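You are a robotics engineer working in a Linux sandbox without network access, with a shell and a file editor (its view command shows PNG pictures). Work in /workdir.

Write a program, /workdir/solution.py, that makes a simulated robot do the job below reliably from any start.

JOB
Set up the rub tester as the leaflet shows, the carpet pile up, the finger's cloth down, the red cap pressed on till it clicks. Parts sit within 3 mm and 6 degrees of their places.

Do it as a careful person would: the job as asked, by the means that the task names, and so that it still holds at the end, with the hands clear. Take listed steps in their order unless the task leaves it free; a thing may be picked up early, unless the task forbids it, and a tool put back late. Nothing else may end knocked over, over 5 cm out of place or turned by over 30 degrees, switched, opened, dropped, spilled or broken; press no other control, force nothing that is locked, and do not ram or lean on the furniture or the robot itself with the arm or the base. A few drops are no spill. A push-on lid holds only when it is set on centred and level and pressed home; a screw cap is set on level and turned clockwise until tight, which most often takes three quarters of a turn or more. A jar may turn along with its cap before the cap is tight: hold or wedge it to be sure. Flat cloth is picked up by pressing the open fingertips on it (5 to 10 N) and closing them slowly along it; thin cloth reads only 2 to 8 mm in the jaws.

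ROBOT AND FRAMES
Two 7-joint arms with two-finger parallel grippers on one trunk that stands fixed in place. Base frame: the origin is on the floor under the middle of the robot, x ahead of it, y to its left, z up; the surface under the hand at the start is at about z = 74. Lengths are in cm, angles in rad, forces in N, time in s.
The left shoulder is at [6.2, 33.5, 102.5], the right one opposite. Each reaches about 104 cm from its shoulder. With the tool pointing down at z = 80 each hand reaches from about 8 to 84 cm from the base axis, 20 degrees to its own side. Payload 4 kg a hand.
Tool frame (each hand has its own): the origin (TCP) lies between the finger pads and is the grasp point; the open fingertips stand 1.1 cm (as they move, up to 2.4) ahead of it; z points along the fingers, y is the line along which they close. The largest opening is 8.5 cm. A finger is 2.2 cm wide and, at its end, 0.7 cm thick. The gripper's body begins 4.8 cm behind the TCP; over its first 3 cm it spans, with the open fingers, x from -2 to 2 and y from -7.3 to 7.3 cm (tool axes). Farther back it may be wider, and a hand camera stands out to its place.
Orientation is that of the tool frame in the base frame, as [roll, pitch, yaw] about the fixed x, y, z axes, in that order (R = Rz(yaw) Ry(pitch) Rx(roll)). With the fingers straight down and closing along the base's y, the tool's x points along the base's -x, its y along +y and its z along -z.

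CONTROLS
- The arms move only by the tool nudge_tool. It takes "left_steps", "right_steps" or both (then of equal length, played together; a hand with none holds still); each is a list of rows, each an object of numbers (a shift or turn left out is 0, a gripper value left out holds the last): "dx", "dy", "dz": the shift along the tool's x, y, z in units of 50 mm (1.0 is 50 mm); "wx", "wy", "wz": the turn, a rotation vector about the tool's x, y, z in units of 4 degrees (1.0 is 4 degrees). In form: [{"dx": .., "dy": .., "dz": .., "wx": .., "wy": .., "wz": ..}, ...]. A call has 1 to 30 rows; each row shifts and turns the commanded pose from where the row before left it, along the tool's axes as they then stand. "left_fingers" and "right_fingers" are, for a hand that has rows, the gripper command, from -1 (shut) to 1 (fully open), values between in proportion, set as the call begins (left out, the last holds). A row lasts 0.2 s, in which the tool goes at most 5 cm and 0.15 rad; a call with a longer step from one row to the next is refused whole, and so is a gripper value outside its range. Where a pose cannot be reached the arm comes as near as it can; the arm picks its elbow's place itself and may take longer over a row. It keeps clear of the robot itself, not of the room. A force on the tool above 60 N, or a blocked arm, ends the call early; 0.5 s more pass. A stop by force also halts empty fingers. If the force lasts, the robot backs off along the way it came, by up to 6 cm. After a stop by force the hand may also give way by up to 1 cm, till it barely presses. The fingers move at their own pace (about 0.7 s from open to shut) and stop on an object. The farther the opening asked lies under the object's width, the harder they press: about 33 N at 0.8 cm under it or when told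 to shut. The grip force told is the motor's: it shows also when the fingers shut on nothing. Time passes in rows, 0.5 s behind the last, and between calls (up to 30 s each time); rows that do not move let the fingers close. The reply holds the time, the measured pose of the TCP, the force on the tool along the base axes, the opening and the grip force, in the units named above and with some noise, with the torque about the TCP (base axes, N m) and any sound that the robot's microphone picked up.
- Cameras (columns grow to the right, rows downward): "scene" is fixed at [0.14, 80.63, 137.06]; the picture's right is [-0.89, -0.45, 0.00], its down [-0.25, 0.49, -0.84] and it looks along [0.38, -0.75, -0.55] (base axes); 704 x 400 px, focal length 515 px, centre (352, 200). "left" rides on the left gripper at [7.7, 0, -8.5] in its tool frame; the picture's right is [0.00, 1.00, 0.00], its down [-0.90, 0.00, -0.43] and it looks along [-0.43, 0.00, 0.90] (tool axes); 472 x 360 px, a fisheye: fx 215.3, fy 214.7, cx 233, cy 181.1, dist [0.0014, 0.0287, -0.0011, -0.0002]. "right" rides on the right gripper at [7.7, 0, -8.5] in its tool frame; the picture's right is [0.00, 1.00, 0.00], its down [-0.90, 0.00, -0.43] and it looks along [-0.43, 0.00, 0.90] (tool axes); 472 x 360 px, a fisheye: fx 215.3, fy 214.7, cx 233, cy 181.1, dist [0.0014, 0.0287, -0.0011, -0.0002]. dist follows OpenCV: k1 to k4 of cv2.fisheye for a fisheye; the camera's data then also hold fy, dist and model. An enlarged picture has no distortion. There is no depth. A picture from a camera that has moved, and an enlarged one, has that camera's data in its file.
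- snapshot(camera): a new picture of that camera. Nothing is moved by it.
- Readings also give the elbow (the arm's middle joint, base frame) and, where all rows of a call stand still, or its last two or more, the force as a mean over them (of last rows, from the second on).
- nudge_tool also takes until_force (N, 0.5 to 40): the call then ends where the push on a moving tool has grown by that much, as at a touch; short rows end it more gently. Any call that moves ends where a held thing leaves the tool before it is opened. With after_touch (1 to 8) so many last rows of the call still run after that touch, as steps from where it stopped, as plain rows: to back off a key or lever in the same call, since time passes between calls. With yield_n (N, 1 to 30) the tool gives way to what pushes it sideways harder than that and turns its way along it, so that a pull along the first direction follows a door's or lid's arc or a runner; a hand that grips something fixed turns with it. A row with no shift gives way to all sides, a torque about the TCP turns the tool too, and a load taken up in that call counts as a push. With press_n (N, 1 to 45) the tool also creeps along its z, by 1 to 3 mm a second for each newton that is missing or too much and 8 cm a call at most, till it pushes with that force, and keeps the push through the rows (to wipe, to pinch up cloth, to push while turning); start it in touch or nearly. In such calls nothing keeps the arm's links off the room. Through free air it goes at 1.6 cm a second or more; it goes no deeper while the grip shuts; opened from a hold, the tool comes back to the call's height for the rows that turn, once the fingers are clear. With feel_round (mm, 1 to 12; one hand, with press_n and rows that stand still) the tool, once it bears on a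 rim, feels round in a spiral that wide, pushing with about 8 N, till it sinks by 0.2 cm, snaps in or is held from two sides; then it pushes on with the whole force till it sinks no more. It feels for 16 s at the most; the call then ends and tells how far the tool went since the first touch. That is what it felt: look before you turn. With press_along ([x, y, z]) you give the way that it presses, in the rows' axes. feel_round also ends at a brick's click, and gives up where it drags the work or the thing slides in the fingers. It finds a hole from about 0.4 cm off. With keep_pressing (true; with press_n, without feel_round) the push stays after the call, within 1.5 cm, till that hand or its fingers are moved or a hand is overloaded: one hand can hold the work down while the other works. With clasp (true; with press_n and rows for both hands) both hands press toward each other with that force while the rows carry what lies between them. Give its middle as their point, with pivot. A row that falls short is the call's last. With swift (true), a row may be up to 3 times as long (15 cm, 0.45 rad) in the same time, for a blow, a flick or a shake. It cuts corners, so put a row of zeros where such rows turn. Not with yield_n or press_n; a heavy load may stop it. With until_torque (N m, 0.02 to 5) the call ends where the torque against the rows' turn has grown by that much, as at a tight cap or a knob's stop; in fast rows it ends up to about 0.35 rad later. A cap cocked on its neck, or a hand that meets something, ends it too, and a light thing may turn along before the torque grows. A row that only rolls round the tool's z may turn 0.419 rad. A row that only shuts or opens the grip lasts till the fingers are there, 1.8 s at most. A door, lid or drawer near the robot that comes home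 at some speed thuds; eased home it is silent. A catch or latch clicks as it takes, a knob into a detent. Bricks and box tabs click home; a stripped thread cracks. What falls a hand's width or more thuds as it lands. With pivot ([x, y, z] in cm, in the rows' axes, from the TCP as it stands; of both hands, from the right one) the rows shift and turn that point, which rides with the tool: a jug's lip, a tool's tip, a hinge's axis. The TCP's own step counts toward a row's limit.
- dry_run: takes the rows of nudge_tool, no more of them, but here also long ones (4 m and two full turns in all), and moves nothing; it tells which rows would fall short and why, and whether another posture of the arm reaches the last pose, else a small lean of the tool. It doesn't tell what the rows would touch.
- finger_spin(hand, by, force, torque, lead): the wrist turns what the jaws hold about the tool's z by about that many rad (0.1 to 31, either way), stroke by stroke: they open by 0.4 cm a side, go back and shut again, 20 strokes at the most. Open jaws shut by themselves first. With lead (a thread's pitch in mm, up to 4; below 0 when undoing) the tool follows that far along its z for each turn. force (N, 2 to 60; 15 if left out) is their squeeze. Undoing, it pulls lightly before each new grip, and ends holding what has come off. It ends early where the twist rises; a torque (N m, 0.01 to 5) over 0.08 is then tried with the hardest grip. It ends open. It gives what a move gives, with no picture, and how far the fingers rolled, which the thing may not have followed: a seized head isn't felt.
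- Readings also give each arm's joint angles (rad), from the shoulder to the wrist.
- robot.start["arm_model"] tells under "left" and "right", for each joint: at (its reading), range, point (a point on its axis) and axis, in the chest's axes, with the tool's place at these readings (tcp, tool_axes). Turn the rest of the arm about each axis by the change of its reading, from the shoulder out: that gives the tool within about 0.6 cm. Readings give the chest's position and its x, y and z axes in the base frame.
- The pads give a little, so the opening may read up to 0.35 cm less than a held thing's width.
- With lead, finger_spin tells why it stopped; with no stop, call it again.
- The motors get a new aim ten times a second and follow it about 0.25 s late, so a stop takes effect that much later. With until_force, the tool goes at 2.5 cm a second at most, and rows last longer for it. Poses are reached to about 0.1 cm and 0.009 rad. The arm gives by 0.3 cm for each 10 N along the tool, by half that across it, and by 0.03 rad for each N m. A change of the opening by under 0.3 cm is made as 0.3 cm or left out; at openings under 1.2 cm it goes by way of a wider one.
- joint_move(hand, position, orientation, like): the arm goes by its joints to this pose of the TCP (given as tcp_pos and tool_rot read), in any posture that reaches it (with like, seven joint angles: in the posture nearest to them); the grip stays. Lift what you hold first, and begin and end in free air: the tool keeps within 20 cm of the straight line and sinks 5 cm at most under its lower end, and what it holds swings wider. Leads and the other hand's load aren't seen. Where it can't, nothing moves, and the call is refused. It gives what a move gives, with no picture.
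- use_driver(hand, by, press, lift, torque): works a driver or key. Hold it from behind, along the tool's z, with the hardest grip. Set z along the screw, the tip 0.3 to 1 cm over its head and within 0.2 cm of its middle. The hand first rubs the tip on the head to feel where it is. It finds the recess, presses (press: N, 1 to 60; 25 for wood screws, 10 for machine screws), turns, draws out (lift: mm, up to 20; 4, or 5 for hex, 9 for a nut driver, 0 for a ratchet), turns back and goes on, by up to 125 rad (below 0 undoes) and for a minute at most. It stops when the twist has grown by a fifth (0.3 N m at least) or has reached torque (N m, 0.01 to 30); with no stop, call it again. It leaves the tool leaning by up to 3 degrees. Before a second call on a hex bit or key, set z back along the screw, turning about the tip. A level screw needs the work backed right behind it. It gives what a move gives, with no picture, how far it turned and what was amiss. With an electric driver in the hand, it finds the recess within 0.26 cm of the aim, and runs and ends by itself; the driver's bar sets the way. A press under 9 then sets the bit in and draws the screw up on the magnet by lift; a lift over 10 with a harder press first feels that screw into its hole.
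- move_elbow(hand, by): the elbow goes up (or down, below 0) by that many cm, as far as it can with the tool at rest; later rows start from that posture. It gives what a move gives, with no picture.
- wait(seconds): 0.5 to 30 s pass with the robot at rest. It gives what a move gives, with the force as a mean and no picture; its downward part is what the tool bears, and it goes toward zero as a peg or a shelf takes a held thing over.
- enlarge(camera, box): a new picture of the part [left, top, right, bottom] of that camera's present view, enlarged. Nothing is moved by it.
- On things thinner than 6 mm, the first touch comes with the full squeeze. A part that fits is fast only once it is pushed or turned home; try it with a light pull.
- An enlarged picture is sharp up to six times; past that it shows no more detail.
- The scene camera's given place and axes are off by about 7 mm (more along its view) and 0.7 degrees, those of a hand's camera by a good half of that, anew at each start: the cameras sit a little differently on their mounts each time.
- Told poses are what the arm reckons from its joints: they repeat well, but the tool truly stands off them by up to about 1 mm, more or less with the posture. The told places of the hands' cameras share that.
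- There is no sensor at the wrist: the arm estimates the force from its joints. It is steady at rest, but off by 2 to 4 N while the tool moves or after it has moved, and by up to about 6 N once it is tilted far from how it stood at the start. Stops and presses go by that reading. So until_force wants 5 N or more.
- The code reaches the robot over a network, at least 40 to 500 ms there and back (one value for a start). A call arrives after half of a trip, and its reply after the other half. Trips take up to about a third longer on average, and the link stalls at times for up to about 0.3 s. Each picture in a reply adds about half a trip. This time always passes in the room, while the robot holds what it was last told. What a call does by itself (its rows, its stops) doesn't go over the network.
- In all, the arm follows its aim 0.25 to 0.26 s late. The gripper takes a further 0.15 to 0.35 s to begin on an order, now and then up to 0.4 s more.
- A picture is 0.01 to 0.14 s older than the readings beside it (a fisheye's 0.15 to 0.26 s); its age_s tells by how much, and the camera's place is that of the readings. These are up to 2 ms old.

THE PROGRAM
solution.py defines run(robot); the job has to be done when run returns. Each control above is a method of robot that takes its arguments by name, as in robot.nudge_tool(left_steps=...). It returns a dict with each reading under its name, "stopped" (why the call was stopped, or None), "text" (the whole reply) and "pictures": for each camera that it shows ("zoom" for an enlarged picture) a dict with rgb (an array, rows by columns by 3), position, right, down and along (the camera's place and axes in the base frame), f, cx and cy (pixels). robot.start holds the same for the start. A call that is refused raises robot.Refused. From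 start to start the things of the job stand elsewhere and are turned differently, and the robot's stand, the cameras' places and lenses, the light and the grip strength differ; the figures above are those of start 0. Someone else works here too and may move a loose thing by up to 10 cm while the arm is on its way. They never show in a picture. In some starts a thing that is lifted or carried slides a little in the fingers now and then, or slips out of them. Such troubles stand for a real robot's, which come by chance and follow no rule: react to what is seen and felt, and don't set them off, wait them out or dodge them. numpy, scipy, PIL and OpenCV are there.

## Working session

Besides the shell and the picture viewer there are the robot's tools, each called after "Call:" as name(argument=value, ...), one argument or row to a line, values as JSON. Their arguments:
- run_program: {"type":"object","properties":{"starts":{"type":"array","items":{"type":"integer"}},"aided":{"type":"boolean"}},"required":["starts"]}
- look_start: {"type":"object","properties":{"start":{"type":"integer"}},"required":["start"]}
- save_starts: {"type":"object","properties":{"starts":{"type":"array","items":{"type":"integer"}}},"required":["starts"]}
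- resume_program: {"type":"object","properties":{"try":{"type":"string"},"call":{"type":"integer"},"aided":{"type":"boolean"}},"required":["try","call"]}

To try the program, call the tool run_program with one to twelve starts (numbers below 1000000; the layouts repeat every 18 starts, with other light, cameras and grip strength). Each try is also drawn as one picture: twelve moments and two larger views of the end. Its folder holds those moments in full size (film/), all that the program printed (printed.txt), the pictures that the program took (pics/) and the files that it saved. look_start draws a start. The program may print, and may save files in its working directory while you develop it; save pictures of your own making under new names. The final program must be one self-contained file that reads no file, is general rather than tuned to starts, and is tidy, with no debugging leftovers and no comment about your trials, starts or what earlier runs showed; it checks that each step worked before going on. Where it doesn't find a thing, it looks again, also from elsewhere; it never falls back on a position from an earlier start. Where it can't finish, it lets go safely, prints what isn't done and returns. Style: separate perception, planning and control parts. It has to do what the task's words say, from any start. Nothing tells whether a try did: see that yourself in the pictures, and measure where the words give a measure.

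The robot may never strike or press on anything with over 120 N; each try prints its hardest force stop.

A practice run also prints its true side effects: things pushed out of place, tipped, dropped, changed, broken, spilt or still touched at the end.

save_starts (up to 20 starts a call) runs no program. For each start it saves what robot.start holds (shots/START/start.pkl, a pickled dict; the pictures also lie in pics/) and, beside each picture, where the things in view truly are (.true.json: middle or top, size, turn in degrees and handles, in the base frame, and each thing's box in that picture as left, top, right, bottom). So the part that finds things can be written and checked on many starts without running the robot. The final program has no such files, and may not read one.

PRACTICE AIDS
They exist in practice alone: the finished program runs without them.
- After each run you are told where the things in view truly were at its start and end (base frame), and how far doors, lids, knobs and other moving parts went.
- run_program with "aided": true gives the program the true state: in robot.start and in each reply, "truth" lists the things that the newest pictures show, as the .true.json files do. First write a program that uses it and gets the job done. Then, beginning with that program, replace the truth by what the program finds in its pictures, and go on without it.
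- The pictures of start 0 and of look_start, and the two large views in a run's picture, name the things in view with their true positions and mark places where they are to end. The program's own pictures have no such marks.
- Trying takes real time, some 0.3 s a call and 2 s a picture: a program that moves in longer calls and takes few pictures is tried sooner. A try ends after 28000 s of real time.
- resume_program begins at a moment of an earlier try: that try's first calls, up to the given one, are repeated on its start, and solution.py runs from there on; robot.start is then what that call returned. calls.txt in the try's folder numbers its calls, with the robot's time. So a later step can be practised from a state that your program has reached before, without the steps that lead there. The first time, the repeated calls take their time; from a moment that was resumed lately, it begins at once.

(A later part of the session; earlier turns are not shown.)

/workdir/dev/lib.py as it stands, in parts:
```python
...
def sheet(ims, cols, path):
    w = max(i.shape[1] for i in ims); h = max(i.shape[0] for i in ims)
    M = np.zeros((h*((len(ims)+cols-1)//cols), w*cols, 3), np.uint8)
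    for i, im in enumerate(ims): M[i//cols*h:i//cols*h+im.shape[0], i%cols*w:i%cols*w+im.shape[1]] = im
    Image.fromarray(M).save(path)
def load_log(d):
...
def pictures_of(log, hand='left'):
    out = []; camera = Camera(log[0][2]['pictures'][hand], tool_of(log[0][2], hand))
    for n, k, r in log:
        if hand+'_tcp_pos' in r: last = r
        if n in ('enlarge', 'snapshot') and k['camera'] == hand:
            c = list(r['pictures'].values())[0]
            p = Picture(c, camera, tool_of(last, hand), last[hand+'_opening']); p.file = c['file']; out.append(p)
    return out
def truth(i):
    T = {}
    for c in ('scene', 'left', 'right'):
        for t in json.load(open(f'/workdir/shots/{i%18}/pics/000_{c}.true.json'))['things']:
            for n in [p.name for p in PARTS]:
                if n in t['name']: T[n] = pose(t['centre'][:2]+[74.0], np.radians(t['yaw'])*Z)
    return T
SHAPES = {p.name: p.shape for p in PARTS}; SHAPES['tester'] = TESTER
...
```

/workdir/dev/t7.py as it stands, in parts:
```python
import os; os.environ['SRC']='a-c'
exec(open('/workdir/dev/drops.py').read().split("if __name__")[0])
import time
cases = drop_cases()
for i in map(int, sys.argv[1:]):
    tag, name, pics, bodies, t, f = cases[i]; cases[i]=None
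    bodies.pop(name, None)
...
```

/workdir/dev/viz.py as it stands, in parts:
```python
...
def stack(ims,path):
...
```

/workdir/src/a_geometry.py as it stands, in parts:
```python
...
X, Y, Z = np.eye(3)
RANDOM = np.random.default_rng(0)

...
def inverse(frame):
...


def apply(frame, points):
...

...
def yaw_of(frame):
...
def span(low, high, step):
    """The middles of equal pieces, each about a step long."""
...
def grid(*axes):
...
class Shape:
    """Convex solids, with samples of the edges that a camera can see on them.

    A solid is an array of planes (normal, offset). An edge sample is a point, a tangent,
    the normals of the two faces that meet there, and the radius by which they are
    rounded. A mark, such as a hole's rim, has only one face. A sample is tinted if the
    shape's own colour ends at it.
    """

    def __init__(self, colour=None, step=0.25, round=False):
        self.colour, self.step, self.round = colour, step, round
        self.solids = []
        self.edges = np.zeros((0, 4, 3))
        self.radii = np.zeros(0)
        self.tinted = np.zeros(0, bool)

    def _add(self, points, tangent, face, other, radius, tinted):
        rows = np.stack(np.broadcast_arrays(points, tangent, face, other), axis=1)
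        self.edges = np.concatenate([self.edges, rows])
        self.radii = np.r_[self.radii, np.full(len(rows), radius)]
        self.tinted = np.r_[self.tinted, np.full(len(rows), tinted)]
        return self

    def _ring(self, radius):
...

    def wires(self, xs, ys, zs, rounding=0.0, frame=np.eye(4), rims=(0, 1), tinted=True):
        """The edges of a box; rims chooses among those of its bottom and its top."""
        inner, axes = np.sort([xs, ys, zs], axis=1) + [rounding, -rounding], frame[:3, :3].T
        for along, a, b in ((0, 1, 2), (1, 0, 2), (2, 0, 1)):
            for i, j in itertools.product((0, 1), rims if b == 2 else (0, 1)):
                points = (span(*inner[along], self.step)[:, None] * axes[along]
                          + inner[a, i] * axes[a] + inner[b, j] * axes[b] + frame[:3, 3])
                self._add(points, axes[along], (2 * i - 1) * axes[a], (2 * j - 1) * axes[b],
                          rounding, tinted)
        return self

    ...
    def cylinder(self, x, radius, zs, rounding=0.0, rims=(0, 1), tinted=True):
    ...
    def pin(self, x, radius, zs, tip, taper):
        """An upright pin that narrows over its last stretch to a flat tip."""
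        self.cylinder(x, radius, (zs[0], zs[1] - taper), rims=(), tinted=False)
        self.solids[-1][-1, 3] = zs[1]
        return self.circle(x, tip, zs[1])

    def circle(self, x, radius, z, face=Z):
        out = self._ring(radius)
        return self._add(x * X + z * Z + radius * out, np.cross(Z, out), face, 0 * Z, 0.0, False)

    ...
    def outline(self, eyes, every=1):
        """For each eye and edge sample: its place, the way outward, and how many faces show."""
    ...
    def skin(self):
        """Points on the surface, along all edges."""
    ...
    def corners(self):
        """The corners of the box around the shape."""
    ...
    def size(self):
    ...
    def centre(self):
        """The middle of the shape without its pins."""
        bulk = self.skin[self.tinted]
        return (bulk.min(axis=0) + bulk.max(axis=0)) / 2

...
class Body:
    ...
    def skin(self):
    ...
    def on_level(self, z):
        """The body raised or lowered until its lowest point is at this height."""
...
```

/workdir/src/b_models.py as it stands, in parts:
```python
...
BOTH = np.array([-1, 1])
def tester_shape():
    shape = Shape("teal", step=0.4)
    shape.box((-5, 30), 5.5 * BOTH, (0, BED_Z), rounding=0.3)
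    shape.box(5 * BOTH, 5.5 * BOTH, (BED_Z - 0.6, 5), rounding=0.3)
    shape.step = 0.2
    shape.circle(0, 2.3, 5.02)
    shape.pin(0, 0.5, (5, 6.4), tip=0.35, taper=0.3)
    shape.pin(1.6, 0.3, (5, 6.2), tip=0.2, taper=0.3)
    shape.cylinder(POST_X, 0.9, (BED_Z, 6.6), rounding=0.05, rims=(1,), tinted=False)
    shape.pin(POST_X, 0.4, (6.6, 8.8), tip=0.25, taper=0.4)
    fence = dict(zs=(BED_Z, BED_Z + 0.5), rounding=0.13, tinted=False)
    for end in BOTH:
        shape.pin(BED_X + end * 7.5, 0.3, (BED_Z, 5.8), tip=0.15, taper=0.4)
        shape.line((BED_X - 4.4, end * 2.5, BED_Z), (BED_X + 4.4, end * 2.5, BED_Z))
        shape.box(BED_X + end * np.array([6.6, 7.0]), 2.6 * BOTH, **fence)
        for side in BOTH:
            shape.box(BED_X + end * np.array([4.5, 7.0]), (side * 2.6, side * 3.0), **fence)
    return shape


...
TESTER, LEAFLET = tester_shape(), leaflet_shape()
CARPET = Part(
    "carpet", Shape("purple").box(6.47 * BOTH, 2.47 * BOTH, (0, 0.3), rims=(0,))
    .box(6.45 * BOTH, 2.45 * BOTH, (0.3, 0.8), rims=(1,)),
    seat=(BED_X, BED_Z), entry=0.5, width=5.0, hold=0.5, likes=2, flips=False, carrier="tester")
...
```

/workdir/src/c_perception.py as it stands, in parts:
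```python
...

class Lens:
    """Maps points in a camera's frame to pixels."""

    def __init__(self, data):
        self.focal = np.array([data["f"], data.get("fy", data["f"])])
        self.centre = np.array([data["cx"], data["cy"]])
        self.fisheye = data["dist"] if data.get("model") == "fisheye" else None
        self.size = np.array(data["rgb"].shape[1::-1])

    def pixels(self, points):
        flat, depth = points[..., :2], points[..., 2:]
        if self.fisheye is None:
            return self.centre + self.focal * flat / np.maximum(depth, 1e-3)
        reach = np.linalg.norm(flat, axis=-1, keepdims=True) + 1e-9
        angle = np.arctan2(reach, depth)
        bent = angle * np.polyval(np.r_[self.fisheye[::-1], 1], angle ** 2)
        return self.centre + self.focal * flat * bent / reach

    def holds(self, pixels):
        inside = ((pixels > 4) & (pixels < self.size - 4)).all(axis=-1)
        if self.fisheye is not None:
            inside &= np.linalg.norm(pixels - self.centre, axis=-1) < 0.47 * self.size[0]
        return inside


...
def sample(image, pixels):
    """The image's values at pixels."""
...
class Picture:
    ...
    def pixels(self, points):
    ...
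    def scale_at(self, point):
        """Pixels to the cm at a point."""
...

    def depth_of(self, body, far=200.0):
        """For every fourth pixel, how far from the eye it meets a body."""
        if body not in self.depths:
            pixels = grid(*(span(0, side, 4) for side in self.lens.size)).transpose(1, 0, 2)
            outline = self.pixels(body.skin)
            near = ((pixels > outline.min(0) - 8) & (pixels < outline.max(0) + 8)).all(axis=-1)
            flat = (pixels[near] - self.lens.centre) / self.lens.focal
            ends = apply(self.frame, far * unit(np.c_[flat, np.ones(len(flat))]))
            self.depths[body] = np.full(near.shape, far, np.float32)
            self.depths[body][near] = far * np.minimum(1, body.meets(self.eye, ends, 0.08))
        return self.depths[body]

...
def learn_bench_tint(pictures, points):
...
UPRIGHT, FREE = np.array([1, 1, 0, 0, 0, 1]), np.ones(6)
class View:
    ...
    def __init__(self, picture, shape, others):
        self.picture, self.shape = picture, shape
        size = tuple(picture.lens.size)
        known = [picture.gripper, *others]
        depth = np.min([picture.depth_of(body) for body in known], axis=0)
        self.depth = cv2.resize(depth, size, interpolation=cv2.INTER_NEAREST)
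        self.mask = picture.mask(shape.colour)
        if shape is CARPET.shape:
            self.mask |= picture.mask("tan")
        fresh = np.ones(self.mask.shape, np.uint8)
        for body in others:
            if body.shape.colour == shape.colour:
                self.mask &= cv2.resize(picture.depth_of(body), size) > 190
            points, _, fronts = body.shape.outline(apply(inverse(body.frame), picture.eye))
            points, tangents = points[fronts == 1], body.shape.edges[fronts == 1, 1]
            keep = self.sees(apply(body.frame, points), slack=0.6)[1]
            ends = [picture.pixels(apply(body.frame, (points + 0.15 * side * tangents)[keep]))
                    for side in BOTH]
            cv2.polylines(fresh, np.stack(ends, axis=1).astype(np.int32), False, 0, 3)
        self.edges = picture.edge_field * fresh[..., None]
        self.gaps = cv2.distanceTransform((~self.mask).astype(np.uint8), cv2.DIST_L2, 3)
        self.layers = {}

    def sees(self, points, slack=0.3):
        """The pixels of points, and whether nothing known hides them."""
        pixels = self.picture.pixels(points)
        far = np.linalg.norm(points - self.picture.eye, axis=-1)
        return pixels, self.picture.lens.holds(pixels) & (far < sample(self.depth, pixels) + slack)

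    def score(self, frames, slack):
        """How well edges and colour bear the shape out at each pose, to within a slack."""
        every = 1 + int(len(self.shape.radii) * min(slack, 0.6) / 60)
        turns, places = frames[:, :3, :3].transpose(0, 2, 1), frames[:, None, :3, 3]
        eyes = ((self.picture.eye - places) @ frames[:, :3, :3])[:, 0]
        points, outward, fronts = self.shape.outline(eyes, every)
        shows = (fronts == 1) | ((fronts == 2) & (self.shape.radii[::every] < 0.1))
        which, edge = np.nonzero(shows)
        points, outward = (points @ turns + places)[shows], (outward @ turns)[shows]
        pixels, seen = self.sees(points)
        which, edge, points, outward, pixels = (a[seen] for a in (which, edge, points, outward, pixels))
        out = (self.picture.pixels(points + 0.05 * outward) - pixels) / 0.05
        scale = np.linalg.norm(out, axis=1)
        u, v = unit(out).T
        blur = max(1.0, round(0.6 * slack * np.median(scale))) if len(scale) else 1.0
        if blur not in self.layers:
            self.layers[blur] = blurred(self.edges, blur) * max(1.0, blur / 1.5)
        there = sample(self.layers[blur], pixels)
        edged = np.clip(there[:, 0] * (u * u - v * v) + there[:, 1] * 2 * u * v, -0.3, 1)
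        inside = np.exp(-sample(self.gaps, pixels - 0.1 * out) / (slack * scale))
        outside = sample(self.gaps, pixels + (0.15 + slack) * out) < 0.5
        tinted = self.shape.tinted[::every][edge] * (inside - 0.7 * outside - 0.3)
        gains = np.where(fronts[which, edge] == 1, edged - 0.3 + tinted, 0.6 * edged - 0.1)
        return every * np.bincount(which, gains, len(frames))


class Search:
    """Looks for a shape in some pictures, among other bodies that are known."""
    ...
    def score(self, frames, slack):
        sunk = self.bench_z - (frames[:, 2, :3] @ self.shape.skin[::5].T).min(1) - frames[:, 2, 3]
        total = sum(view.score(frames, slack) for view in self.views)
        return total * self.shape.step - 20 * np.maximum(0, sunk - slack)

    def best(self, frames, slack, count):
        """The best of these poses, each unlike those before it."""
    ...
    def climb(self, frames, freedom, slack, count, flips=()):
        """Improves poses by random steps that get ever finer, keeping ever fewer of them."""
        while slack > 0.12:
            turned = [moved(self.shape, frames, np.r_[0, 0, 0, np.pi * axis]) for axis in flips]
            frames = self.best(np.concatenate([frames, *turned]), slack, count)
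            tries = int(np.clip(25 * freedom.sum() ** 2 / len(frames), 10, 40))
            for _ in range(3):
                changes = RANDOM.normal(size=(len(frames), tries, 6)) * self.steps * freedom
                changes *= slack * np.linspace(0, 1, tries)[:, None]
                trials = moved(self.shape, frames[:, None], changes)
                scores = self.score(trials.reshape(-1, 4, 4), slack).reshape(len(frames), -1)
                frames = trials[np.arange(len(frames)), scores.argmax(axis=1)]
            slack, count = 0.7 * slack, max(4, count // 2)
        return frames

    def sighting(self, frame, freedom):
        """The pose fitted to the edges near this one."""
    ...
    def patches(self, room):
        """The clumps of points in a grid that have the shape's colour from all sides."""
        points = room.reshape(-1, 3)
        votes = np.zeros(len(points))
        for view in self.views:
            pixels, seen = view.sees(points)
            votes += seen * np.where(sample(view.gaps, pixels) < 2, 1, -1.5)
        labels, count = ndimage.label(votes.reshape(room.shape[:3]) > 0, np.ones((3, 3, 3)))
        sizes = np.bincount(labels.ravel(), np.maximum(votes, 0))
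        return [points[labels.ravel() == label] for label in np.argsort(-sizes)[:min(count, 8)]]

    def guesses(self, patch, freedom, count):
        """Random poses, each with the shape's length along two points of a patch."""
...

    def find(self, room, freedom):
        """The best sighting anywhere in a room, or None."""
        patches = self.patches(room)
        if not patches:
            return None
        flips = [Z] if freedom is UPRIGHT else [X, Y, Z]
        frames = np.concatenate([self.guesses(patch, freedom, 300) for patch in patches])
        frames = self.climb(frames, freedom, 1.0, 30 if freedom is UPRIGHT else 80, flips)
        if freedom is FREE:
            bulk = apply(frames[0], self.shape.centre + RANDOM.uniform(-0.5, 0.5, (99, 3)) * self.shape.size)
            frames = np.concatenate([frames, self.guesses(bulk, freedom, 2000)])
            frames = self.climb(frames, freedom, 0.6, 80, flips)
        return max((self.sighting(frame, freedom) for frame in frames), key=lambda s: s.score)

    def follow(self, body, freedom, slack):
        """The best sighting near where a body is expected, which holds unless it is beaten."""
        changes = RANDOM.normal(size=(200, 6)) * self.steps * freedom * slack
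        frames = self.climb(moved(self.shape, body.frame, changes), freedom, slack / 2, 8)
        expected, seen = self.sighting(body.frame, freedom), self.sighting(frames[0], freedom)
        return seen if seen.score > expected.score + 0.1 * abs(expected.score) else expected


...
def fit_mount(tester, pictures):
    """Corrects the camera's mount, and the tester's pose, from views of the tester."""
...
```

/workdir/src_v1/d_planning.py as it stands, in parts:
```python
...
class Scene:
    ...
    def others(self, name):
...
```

View /workdir/pics/a.png

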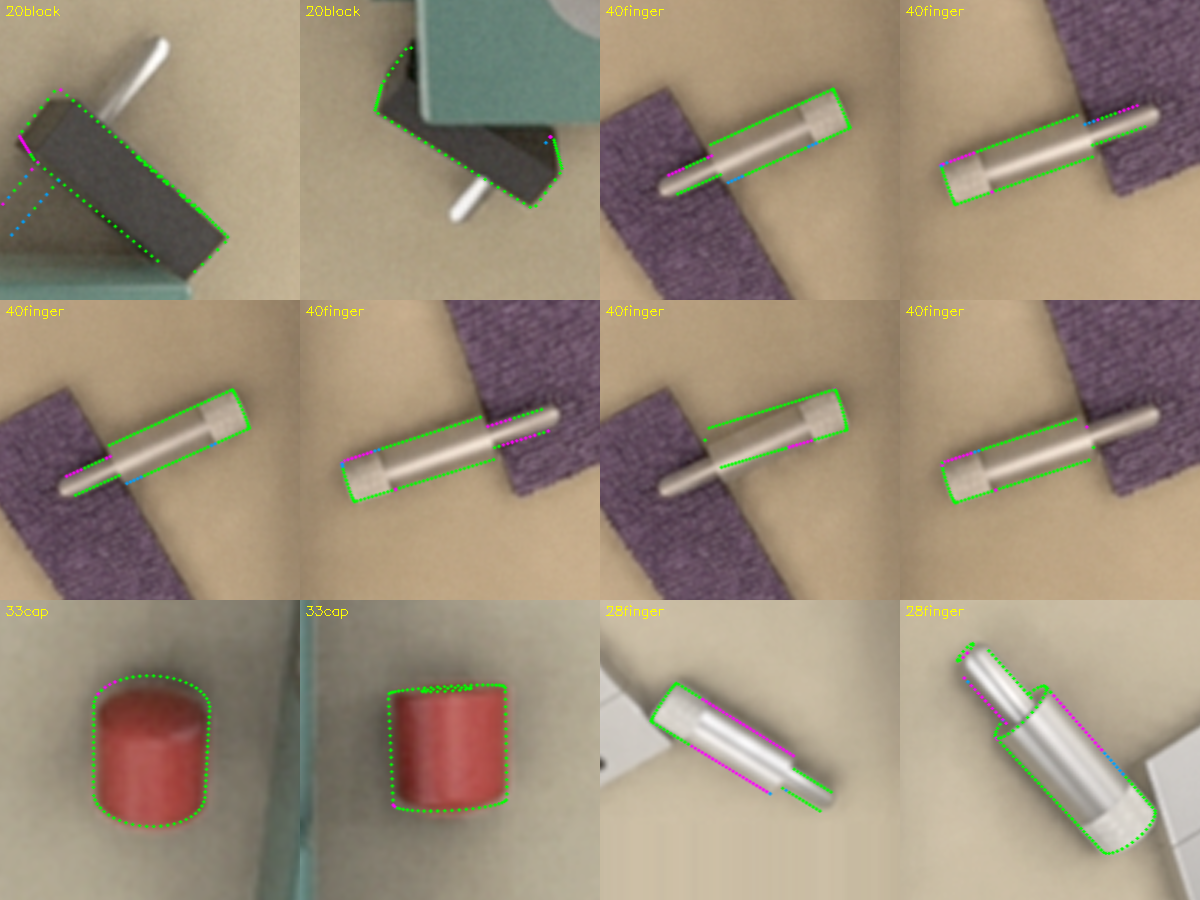

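```bash
cd /workdir && grep -h -A4 "plan finger" runs/0{09,10,12}*/notes.txt | grep grip | head; grep -h -A4 "plan cap" runs/0{09,10,12}*/notes.txt | grep grip | head -4; grep -h -B0 "down" runs/0{09,10}*/notes.txt | cut -c1-80; grep -A12 '"rubbing finger' shots/0/pics/000_scene.true.json | tr -d '\n ' | cut -c1-300; cat dev/shapefit.py | head -50
```

```text
#285 grip 1.60 [-0.029 0.052 0.050] [-0.20 -0.40 0.90]
#266 grip 1.61 [0.003 -0.011 -0.041] [-2.70 -1.80 1.80]
#49 grip 1.61 [-0.001 -0.001 -0.032] [0.30 0.10 0.30]
#48 grip 1.60 [-0.042 -0.033 -0.032] [-1.50 0.00 -0.40]
#50 grip 1.60 [0.029 0.016 0.028] [0.00 1.60 0.10]
#48 grip 1.60 [-0.014 -0.052 -0.002] [-0.90 0.10 -1.60]
#47 grip 1.61 [-0.052 -0.033 -0.052] [-0.30 0.40 0.80]
#236 grip 2.36 [0.013 -0.028 0.045] [1.00 -1.20 -0.40]
#292 grip 2.40 [0.000 0.011 0.002] [-0.40 -0.40 -0.40]
#224 grip 2.28 [0.018 0.007 -0.026] [-1.80 0.50 0.70]
#85 grip 2.40 [-0.03 0.08 0.00] [0.30 0.00 -1.70]
#71 down False [0.09 0.01 -0.27] [-1.90 0.20 7.80]
--
#123 down True [0.031 -0.026 -0.024] [-0.80 0.20 -1.50]
--
#173 down True [0.03 -0.05 0.07] [-0.20 -0.50 -1.10]
--
#71 down True [0.03 0.02 0.14] [0.60 -0.50 1.10]
--
#116 down True [0.04 0.02 -0.07] [0.30 -0.80 -1.20]
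--
#160 down True [0.045 -0.053 0.006] [-0.10 -0.70 1.00]
--
#207 down True [-0.031 -0.038 -0.023] [0.80 -0.30 1.10]
--
#256 down False [0.08 0.10 0.00] [-2.30 -0.50 12.60]
--
#305 down True [-0.08 -0.06 0.14] [0.80 -0.80 0.90]
--
#351 down True [0.13 -0.06 -0.05] [0.00 -0.80 -1.40]
--
#67 down True [-0.01 -0.03 0.57] [0.70 -0.30 3.60]
--
#65 down True [0.08 0.02 0.38] [1.40 0.00 0.30]
--
#114 down True [0.049 0.021 -0.009] [1.70 0.80 -3.60]
--
#219 down True [0.039 -0.017 0.013] [1.40 -0.90 -0.50]
--
#264 down False [0.07 -0.09 0.01] [-0.90 -1.70 7.70]
--
#66 down True [-0.14 0.04 0.88] [-2.50 -1.00 1.40]
--
#116 down True [-0.03 0.04 0.28] [-1.20 2.10 -2.20]
--
#162 down True [0.02 0.02 0.06] [-2.00 -1.90 -0.20]
--
#203 down True [-0.034 -0.049 -0.021] [-3.90 -0.10 0.50]
--
#241 down False [0.05 0.05 -0.10] [-2.70 -0.10 9.10]
--
#285 down True [0.10 0.05 0.19] [-0.50 0.50 2.10]
--
#325 down True [0.02 0.02 0.16] [-2.10 -0.20 -2.40]
{"time_s":0.0,"things":[{"name":"purplecarpetspecimen","centre":[47.1,-12.5,74.5],"size":[13.0,5.0,1.0],"yaw":145.0,"tilt":0,"foot_top_z":[74.0,75.0],"box":[330,163,374,196]},{"name":"hold-downframe","centre":[29.8,-2.0,74.4],"size":[16.8,5.8,0.9],"yaw":-82.0,"tilt":0,"foot_top_z":[74.0,74.9],"box":
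exec(open('/workdir/dev/lib.py').read())
from scipy.optimize import least_squares
runs = ['010_start1', '010_start3', '010_start4']
name = sys.argv[1]
def cyl(shape, r, zs, rt, rb=0.0):
    a = Shape(shape.step).cylinder(0, r, zs, rounding=rt, rims=(1,))
    b = Shape(shape.step).cylinder(0, r, zs, rounding=rb, rims=(0,))
    return a, b
makers = dict(
 cap=(lambda r, h, rt: (lambda s: (s.cylinder(0, r, (0, h), rounding=rt, rims=(1,)), s.cylinder(0, r, (0, 0.3), rims=(0,)))[0])(Shape(0.15, round=True)), [1.2, 2.3, 0.1]),
 weight=(lambda r, h, rt, rh: Shape(round=True).cylinder(0, r, (0, h), rounding=rt).circle(0, rh, h), [2.3, 2.2, 0.05, 0.58]),
 finger=(lambda r, h, rs, top: Shape(0.15, round=True).cylinder(0, r, (0, h), rims=(0,)).circle(0, r, h).pin(0, rs, (h, top), 0.25, 0.4), [0.8, 5.2, 0.4, 7.6]),
 block=(lambda l, w, h, r1, r2, top: plate(l, w, h, [(0.4, r1), (2.0, r2)]).pin(-2, 0.4, (h, top), 0.25, 0.4), [6, 2.8, 1.6, .58, .38, 4.2]),
 arm=(lambda l, w, h, r1, r2, s: plate(l, w, h, [(SMALL_HOLE, r1), (BIG_HOLE, r2)], ((0.3, 5.9), s)), [23.4, 3, 1, .48, .88, .48]),
 frame=(lambda l, w, h, r1, a, b: plate(l, w, h, [(-7.5, r1), (7.5, r1)], ((-a, a), b)), [16.8, 5.8, .9, .38, 5.6, 1.6]))
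make, v = makers[name]; v = np.array(v, float)
obs = []
for run in runs:
    d = '/workdir/runs/'+run; log = load_log(d)
    fs = pickle.load(open(d+'/fits.pkl', 'rb'))
    cs = [f['call'] for f in fs if f['what'] == 'check '+name][:2]
    if len(cs) < 2: continue
    pics = []
    for c in cs:
        p, b = state_at(d, c, log); pics += p
    allp = pictures_of(log)[:10]
    for p in allp: p.camera = pics[0].camera
    obs.append([pics+allp, at_height(b[name].frame, b['tester'].frame[2, 3]), [x for n, x in b.items() if n != name]])
def cost(v):
    sh = make(*v); tot = 0; n = 0; sup = []
    for o in obs:
        b, s = refine(Body(sh, o[1]), o[0], (.1, .1, 0, 0, 0, 0 if sh.round else .02), o[2], reach=5)
        for p in o[0][:2]:
            m = match_edges(p, p.camera.mount, b, o[2], 4); e = m.misses(p.camera.mount, b.frame)
            tot += (m.strength*np.minimum(e*e, 4)+(1-m.strength)*2).sum(); n += len(e)
        sup.append(round(s, 2))
    return tot/n, sup
best = cost(v); print(v, best)
for step in (0.06, 0.03, 0.015):
    for rep in range(2):
        for i in range(len(v)):
            for s in (step, -step):
                w = v.copy(); w[i] += s
                if w[i] < 0: continue
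                c = cost(w)
                if c[0] < best[0]: v, best = w, c; break
print(name, np.round(v, 3), best)
```

```bash
cd /workdir && python3 - <<'EOF'
p='src/a_geometry.py'; s=open(p).read()
s=s.replace('''    rounded. A mark, such as a hole's rim, has only one face. A sample is tinted if the
    shape's own colour ends at it.
''','''    rounded. A mark, such as a hole's rim, has only one face. A sample's paint tells
    which colour ends at it: the shape's own, that of steel, or none.
''')
s=s.replace("self.tinted = np.zeros(0, bool)","self.paints = np.zeros(0, int)")
s=s.replace("self.tinted = np.r_[self.tinted, np.full(len(rows), tinted)]","self.paints = np.r_[self.paints, np.full(len(rows), paint)]")
s=s.replace("radius, tinted):","radius, paint):").replace("tinted=True","paint=OWN").replace("rounding, tinted)","rounding, paint)").replace("radius, tinted)","radius, paint)")
s=s.replace("0.0, False)","0.0, PLAIN)")
s=s.replace("RANDOM = np.random","OWN, STEEL, PLAIN = range(3)\nRANDOM = np.random")
s=s.replace('''        self.cylinder(x, radius, (zs[0], zs[1] - taper), rims=(), tinted=False)
        self.solids[-1][-1, 3] = zs[1]
        return self.circle(x, tip, zs[1])
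''','''        self.cylinder(x, radius, (zs[0], zs[1] - taper), rims=(), paint=STEEL)
        self.solids[-1][-1, 3] = zs[1]
        out = self._ring(tip)
        return self._add(x * X + zs[1] * Z + tip * out, np.cross(Z, out), Z, out - Z, 0.0, STEEL)
''')
s=s.replace("self.skin[self.tinted]","self.skin[self.paints == OWN]")
open(p,'w').write(s)
p='src/b_models.py'; s=open(p).read()
s=s.replace("rims=(1,), tinted=False","rims=(1,), paint=PLAIN").replace("tinted=False","paint=PLAIN")
open(p,'w').write(s)
p='src/c_perception.py'; s=open(p).read()
old=s[s.index("        self.mask = picture.mask(shape.colour)"):s.index("    def sees(self")]
new='''        masks = picture.mask(shape.colour), picture.mask("grey")
        if shape is CARPET.shape:
            masks[OWN][picture.mask("tan")] = True
        fresh = np.ones(size[::-1], np.uint8)
        for body in others:
            if body.shape.colour == shape.colour:
                masks[OWN][cv2.resize(picture.depth_of(body), size) < FAR - 1] = False
            points, _, fronts = body.shape.outline(apply(inverse(body.frame), picture.eye))
            keep = (fronts == 1) & self.sees(apply(body.frame, points), slack=0.6)[1]
            ends = [apply(body.frame, points + 0.15 * side * body.shape.edges[:, 1]) for side in BOTH]
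            strokes = picture.pixels(np.stack(ends, axis=1)[keep].reshape(-1, 3)).reshape(-1, 2, 2)
            cv2.polylines(fresh, strokes.astype(np.int32), False, 0, 3)
        self.edges = picture.edge_field * fresh[..., None]
        self.gaps = np.dstack([cv2.distanceTransform((~mask).astype(np.uint8), cv2.DIST_L2, 3)
                               for mask in masks])
        self.layers = {}

'''
s=s.replace(old,new)
old=s[s.index("        inside = np.exp(-sample(self.gaps"):s.index("        return every * np.bincount")]
new='''        paints = self.shape.paints[::every][edge]
        inner, outer = (np.choose(paints, [*sample(self.gaps, pixels + by * out).T, 0])
                        for by in (-0.1, 0.15 + slack))
        tinted = np.exp(-inner / (slack * scale)) - 0.7 * (outer < 0.5) - 0.3
        gains = np.where(fronts[which, edge] == 1, edged - 0.3 + tinted, 0.6 * edged - 0.1)
'''
s=s.replace(old,new)
s=s.replace("sample(view.gaps, pixels) < 2","sample(view.gaps, pixels)[:, OWN] < 2")
s=s.replace("def depth_of(self, body, far=200.0):","def depth_of(self, body):").replace("apply(self.frame, far * unit","apply(self.frame, FAR * unit").replace("np.full(near.shape, far, np.float32)","np.full(near.shape, FAR, np.float32)").replace("= far * np.minimum","= FAR * np.minimum")
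s=s.replace('''

class Lens:''','''FAR = 200.0


class Lens:''',1)
open(p,'w').write(s)
EOF
python3 dev/t7.py 10 20 23 32 33 37 28 40; cat dev/t3.py
```

```text
10 frame [3016, 406, 199, 172, 99, 50, 60, 29] +103/0.92 +103/0.92 +103/0.92 +103/0.92 +103/0.92 +103/0.93 8.1s
20 block [5123, 964, 509, 139, 201, 138, 22, 19] +53/0.93 +53/0.93 +53/0.93 +53/0.93 +53/0.93 +53/0.93 7.4s
23 block [3965, 897, 1545, 96, 86, 12, 5, 10] +89/0.95 +89/0.95 +89/0.95 -29/0.64 +89/0.95 +89/0.95 8.0s
32 finger [1603, 1811, 397, 369, 51, 66, 35, 29] -14/0.82 +49/0.93 +49/0.91 +49/0.94 +49/0.92 +49/0.91 7.3s
33 cap [249, 21] +45/0.95 +45/0.93 -43/0.91 +46/0.95 +45/0.95 +45/0.96 6.6s
37 cap [554, 3] +39/0.92 +39/0.91 +38/0.91 +39/0.92 +39/0.82 +39/0.91 5.9s
28 finger [1748, 1126, 720, 395, 365, 168, 67, 74] +28/0.59 +28/0.61 +28/0.59 +28/0.60 +28/0.60 +28/0.61 7.0s
40 finger [2589, 1047, 1218, 555, 277, 121, 46, 55] +30/0.83 +31/0.82 +30/0.83 +31/0.83 +29/0.83 +30/0.82 7.0s
exec(open('/workdir/dev/lib.py').read())
import time
for i in map(int,sys.argv[1:]):
    d=glob.glob(f'runs/00[67]_start{i}')[0]
    pics=[p for p in pictures_of(load_log(d)) if p.lens.fisheye is None]
    t=time.time()
    learn_bench_tint(pics,bench_grid((36,48),(-10,40),74,1).reshape(-1,3))
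    rest=pose(-TESTER.corners().mean(0)*[1,1,0])
    T,s=find('tester',TESTER,[rest],pics,bench_grid((40,80),(-15,45),77,0.5),74)
    M0=pics[0].camera.mount
    M,F,s2=fit(TESTER,pics,lambda v:(M0@pose(v[:3],v[3:6]),moved(T.frame,np.r_[v[6:8],0,0,0,v[8]],pose(T.middle()))),[.3]*3+[.006]*3+[1,1,.03])
    pics[0].camera.mount=M; T=Body(TESTER,F)
    print(i,'tester',np.round(F[:2,3],1),round(np.degrees(yaw_of(F)),1),round(s,2),round(s2,2),np.round((inverse(M0)@M)[:3,3],2),np.round(turn_of(inverse(M0)@M),3),round(time.time()-t,1),end=' | ')
    tr=truth(i); others=[T]
    for n in ('carpet','arm','cap','weight','block','frame','finger'):
        h=SHAPES[n].corners()[:,2].max(); h={'block':1.6,'finger':5.2}.get(n,h)
        b,s=find(n,SHAPES[n],[np.eye(4)],pics,bench_grid((F[0,3]-33,F[0,3]+7),(-25,60),74+h,0.25),74,others)
        if b is None: print(n,'NONE',end='; '); continue
        others.append(b)
        e=np.linalg.norm(b.frame[:2,3]-tr[n][:2,3]); y=np.degrees(yaw_of(inverse(tr[n])@b.frame))
        y=0 if SHAPES[n].round else (y+90)%180-90 if n in('carpet','frame') else y
        print(f'{n[:3]} {e:.1f} {y:.0f} {s:.2f}'+(' BAD' if e>1 or abs(y)>5 else ''),end='; ')
    print(round(time.time()-t,1))
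```

```bash
cd /workdir && python3 - <<'EOF'
p='src/c_perception.py'; s=open(p).read()
old=s[s.index("    def find(self, room, freedom):"):s.index("    def follow(")]
new='''    def explain(self, patch, freedom, slack, effort):
        """The best sighting at a patch."""
        flips = [Z] if freedom is UPRIGHT else [X, Y, Z]
        frames = self.climb(self.guesses(patch, freedom, 30 * effort), freedom, slack, effort, flips)
        return frames[:2]

    def find(self, room, freedom):
        """The best sighting anywhere in a room, or None."""
        frames = [frame for patch in self.patches(room)
                  for frame in self.explain(patch, freedom, 1.0, 12)]
        if not frames:
            return None
        frames = self.best(np.array(frames), 0.15, 3)
        if freedom is FREE:
            bulk = self.shape.centre + RANDOM.uniform(-0.5, 0.5, (99, 3)) * self.shape.size
            frames = [*frames, *self.explain(apply(frames[0], bulk), freedom, 0.6, 70)]
        return max((self.sighting(frame, freedom) for frame in frames), key=lambda s: s.score)

'''
s=s.replace(old,new)
s=s.replace('''        total = sum(view.score(frames, slack) for view in self.views)
''','''        corners = (frames[:, :3] @ np.c_[self.shape.corners, np.ones(8)].T).transpose(0, 2, 1)
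        total = sum(view.score(frames, slack) for view in self.views
                    if view.picture.lens.holds(view.picture.pixels(corners[::7])).any())
''')
s=s.replace("tries = int(np.clip(25 * freedom.sum() ** 2 / len(frames), 10, 40))","tries = int(np.clip(15 * freedom.sum() ** 2 / len(frames), 12, 5 * freedom.sum()))")
s=s.replace("count = 0.7 * slack, max(4, count // 2)","count = 0.7 * slack, max(3, count // 2)")
open(p,'w').write(s)
EOF
cat > dev/t3.py <<'EOF'
import os; os.environ['SRC']='a-c'
exec(open('/workdir/dev/lib.py').read())
import time
for i in map(int,sys.argv[1:]):
    d=glob.glob(f'runs/00[67]_start{i}')[0]
    pics=[p for p in pictures_of(load_log(d)) if p.lens.fisheye is None]
    t=time.time()
    learn_bench_tint(pics,grid(span(36,48,1),span(-10,40,1),[74]).reshape(-1,3))
    r=Search(TESTER,pics,[],74).find(grid(span(40,80,1),span(-15,45,1),[75.5,77]),UPRIGHT)
    T,s2=fit_mount(r.body.on_level(74),pics); F=T.frame
    for p in pics: p.depths.clear()
    print(i,'tester',np.round(F[:2,3],1),round(np.degrees(yaw_of(F)),1),round(r.support,2),round(s2,2),round(time.time()-t,1),end=' | ')
    tr=truth(i); others=[T]
    for n in ('carpet','arm','cap','weight','block','frame','finger'):
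        room=grid(span(F[0,3]-31,F[0,3]+7,0.4),span(F[1,3]-50,F[1,3]+25,0.4),74+span(0,SHAPES[n].size[2],0.5))
        r=Search(SHAPES[n],pics,others,74).find(room,UPRIGHT)
        if r is None: print(n,'NONE',end='; '); continue
        b=r.body; others.append(b)
        e=np.linalg.norm(b.frame[:2,3]-tr[n][:2,3]); y=np.degrees(yaw_of(inverse(tr[n])@b.frame))
        y=0 if SHAPES[n].round else (y+90)%180-90 if n in('carpet','frame') else y
        print(f'{n[:3]} {e:.1f} {r.support:.2f} {r.score:.0f}'+(' BAD' if e>1 or abs(y)>5 else ''),end='; ')
    print(round(time.time()-t,1),flush=True)
EOF
(python3 dev/t7.py 10 20 23 32 33 37 28 40 > /tmp/t7.txt &) ; python3 dev/t3.py 0 1 2 3 4 5 6 7 8 9 10 11 12 13 14 15 16 17; cat /tmp/t7.txt
```

```text
0 tester [53.5 26.9] -90.0 0.86 0.89 3.7 | car 0.1 1.00 70; arm 0.2 1.00 123; cap 0.1 1.00 17; wei 0.1 0.94 50; blo 0.2 1.00 54; fra 0.2 0.79 103; fin 39.4 0.57 5 BAD; 17.4
1 tester [58.8 31.7] -89.9 0.92 0.94 4.1 | car 0.4 1.00 106; arm 0.5 1.00 118; cap 0.5 1.00 24; wei 0.5 0.90 21; blo 0.5 0.95 50; fra 0.5 0.95 139; fin 0.5 0.88 8; 18.0
2 tester [63.6 27.6] -89.8 0.81 0.93 4.1 | car 0.5 1.00 46; arm 0.5 1.00 268; cap 0.4 1.00 22; wei 0.5 0.97 22; blo 0.5 0.91 54; fra 0.5 0.96 245; fin 32.2 0.45 -0 BAD; 18.9
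3 tester [57.9 36.6] -90.0 0.95 0.95 5.0 | car 0.7 1.00 81; arm 0.6 1.00 125; cap 0.6 0.96 50; wei 0.8 0.95 20; blo 0.7 0.97 51; fra 0.6 0.99 138; fin 0.6 0.96 27; 20.4
4 tester [53.2 26.8] -90.1 0.91 0.9 4.0 | car 0.4 1.00 81; arm 0.3 0.93 84; cap 0.4 1.00 25; wei 0.4 0.96 23; blo 0.4 1.00 30; fra 0.4 0.97 128; fin 22.5 0.52 5 BAD; 17.5
5 tester [68.7 26.3] -90.1 0.68 0.91 5.2 | car 0.7 1.00 33; arm 0.7 1.00 238; cap 0.7 0.92 24; wei 0.7 0.96 21; blo 0.7 0.96 30; fra 0.7 0.99 176; fin 0.7 0.96 4; 19.0
6 tester [68.5 31.5] -90.0 0.73 0.92 1.7 | car 0.6 1.00 45; arm 0.4 0.97 235; cap 0.5 1.00 37; wei 0.5 0.98 40; blo 0.5 0.94 39; fra 0.5 0.95 218; fin 46.7 0.26 2 BAD; 16.3
7 tester [63.6 27. ] -90.1 0.91 0.92 1.9 | car 0.1 1.00 46; arm 0.1 1.00 198; cap 0.1 1.00 27; wei 0.0 1.00 33; blo 0.1 0.97 22; fra 0.1 0.95 197; fin 44.4 0.41 -3 BAD; 18.2
8 tester [58.5 27.6] -90.0 0.74 0.92 3.0 | car 0.7 1.00 101; arm 0.6 0.95 127; cap 0.6 1.00 31; wei 0.6 0.96 26; blo 0.6 0.96 28; fra 0.6 1.00 155; fin 0.6 0.96 25; 17.4
9 tester [68.7 26.9] -90.0 0.92 0.93 2.3 | car 0.2 1.00 64; arm 0.2 1.00 195; cap 0.2 0.99 49; wei 0.2 0.99 36; blo 0.1 0.96 25; fra 0.2 0.93 164; fin 0.2 0.91 2; 17.3
10 tester [58.8 27. ] -90.0 0.93 0.92 4.1 | car 0.3 1.00 37; arm 0.3 0.85 130; cap 0.2 1.00 11; wei 0.2 0.96 44; blo 0.3 0.91 80; fra 0.3 0.94 138; fin 0.3 0.95 29; 18.1
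11 tester [69.  27.1] -90.0 0.83 0.94 4.7 | car 0.5 1.00 55; arm 0.5 1.00 139; cap 0.5 1.00 21; wei 0.4 1.00 21; blo 0.5 0.93 67; fra 0.5 0.96 245; fin 17.2 0.14 -4 BAD; 18.8
12 tester [53.4 27.5] -90.0 0.82 0.88 4.0 | car 0.6 1.00 59; arm 0.6 0.87 112; cap 0.6 1.00 14; wei 0.5 0.96 70; blo 0.6 0.92 60; fra 0.5 1.00 91; fin 23.5 0.54 7 BAD; 17.5
13 tester [58.4 32.3] -90.0 0.9 0.91 2.4 | car 0.3 1.00 123; arm 0.3 0.83 131; cap 0.2 0.97 46; wei 0.3 0.94 49; blo 0.3 0.96 57; fra 0.2 1.00 160; fin 26.7 0.45 0 BAD; 17.5
14 tester [64.1 31.8] -90.0 0.92 0.93 2.8 | car 0.6 1.00 46; arm 0.6 0.98 234; cap 0.6 0.99 43; wei 0.6 0.95 21; blo 0.6 0.88 32; fra 0.7 1.00 245; fin 35.9 0.00 0 BAD; 16.3
15 tester [63.4 26.9] -90.1 0.94 0.95 2.9 | car 0.2 1.00 97; arm 0.2 0.97 233; cap 0.2 0.98 20; wei 0.2 0.99 31; blo 0.2 0.99 34; fra 0.2 0.82 82; fin 0.2 0.87 5; 18.3
16 tester [68.4 32. ] -89.9 0.89 0.92 2.4 | car 0.1 1.00 56; arm 0.1 0.96 175; cap 0.2 1.00 23; wei 0.1 1.00 21; blo 0.2 0.96 25; fra 0.1 0.95 263; fin 48.5 0.47 2 BAD; 15.6
17 tester [53.3 27. ] -90.0 0.84 0.85 3.8 | car 0.3 1.00 53; arm 0.2 0.96 116; cap 0.3 1.00 29; wei 0.3 0.92 53; blo 0.2 0.95 60; fra 0.2 0.84 135; fin 0.2 0.86 12; 17.8
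10 frame [3016, 406, 199, 172, 99, 50, 60, 29] +103/0.92 +103/0.92 +103/0.92 +103/0.93 +103/0.92 +103/0.92 10.1s
20 block [5123, 964, 509, 139, 201, 138, 22, 19] +53/0.93 +52/0.92 +52/0.93 +53/0.93 +53/0.93 +53/0.93 9.7s
23 block [3965, 897, 1545, 96, 86, 12, 5, 10] -14/0.75 +89/0.95 -28/0.86 +89/0.95 +89/0.95 -23/0.62 8.8s
32 finger [1603, 1811, 397, 369, 51, 66, 35, 29] +49/0.91 +49/0.94 +49/0.93 +49/0.93 +49/0.91 +49/0.92 8.7s
33 cap [249, 21] +45/0.94 +45/0.95 +45/0.93 +45/0.94 +45/0.95 +45/0.96 6.1s
37 cap [554, 3] +38/0.91 +39/0.87 +39/0.90 +38/0.92 +39/0.92 +39/0.88 4.4s
```

```bash
cd /workdir && cat > dev/t10.py <<'EOF'
import os; os.environ['SRC']='a-c'
exec(open('/workdir/dev/lib.py').read())
ims=[]
for i in map(int,sys.argv[1:]):
    d=glob.glob(f'runs/00[67]_start{i}')[0]
    pics=[p for p in pictures_of(load_log(d)) if p.lens.fisheye is None]
    learn_bench_tint(pics,grid(span(36,48,1),span(-10,40,1),[74]).reshape(-1,3))
    c=truth(i)['finger'][:3,3]+3.5*Z
    for p in sorted(pics,key=lambda p: np.linalg.norm(p.pixels(c)-236))[:2]:
        k=100/(p.scale_at(c)*4.5); col=p.colours
        e=np.linalg.norm(p.edge_field,axis=2)
        for im in (p.rgb, np.dstack([e*255,e*255,p.mask('grey')*200]).astype(np.uint8)):
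            im=cv2.resize(im,None,fx=k,fy=k)
            ims.append(cv2.getRectSubPix(im,(170,200),tuple(map(float,p.pixels(c)*k))))
sheet(ims,8,'/workdir/pics/a.png')
EOF
python3 dev/t10.py 0 2 4 6 7 11 12 13 14 16
```

```text
(no output)
```

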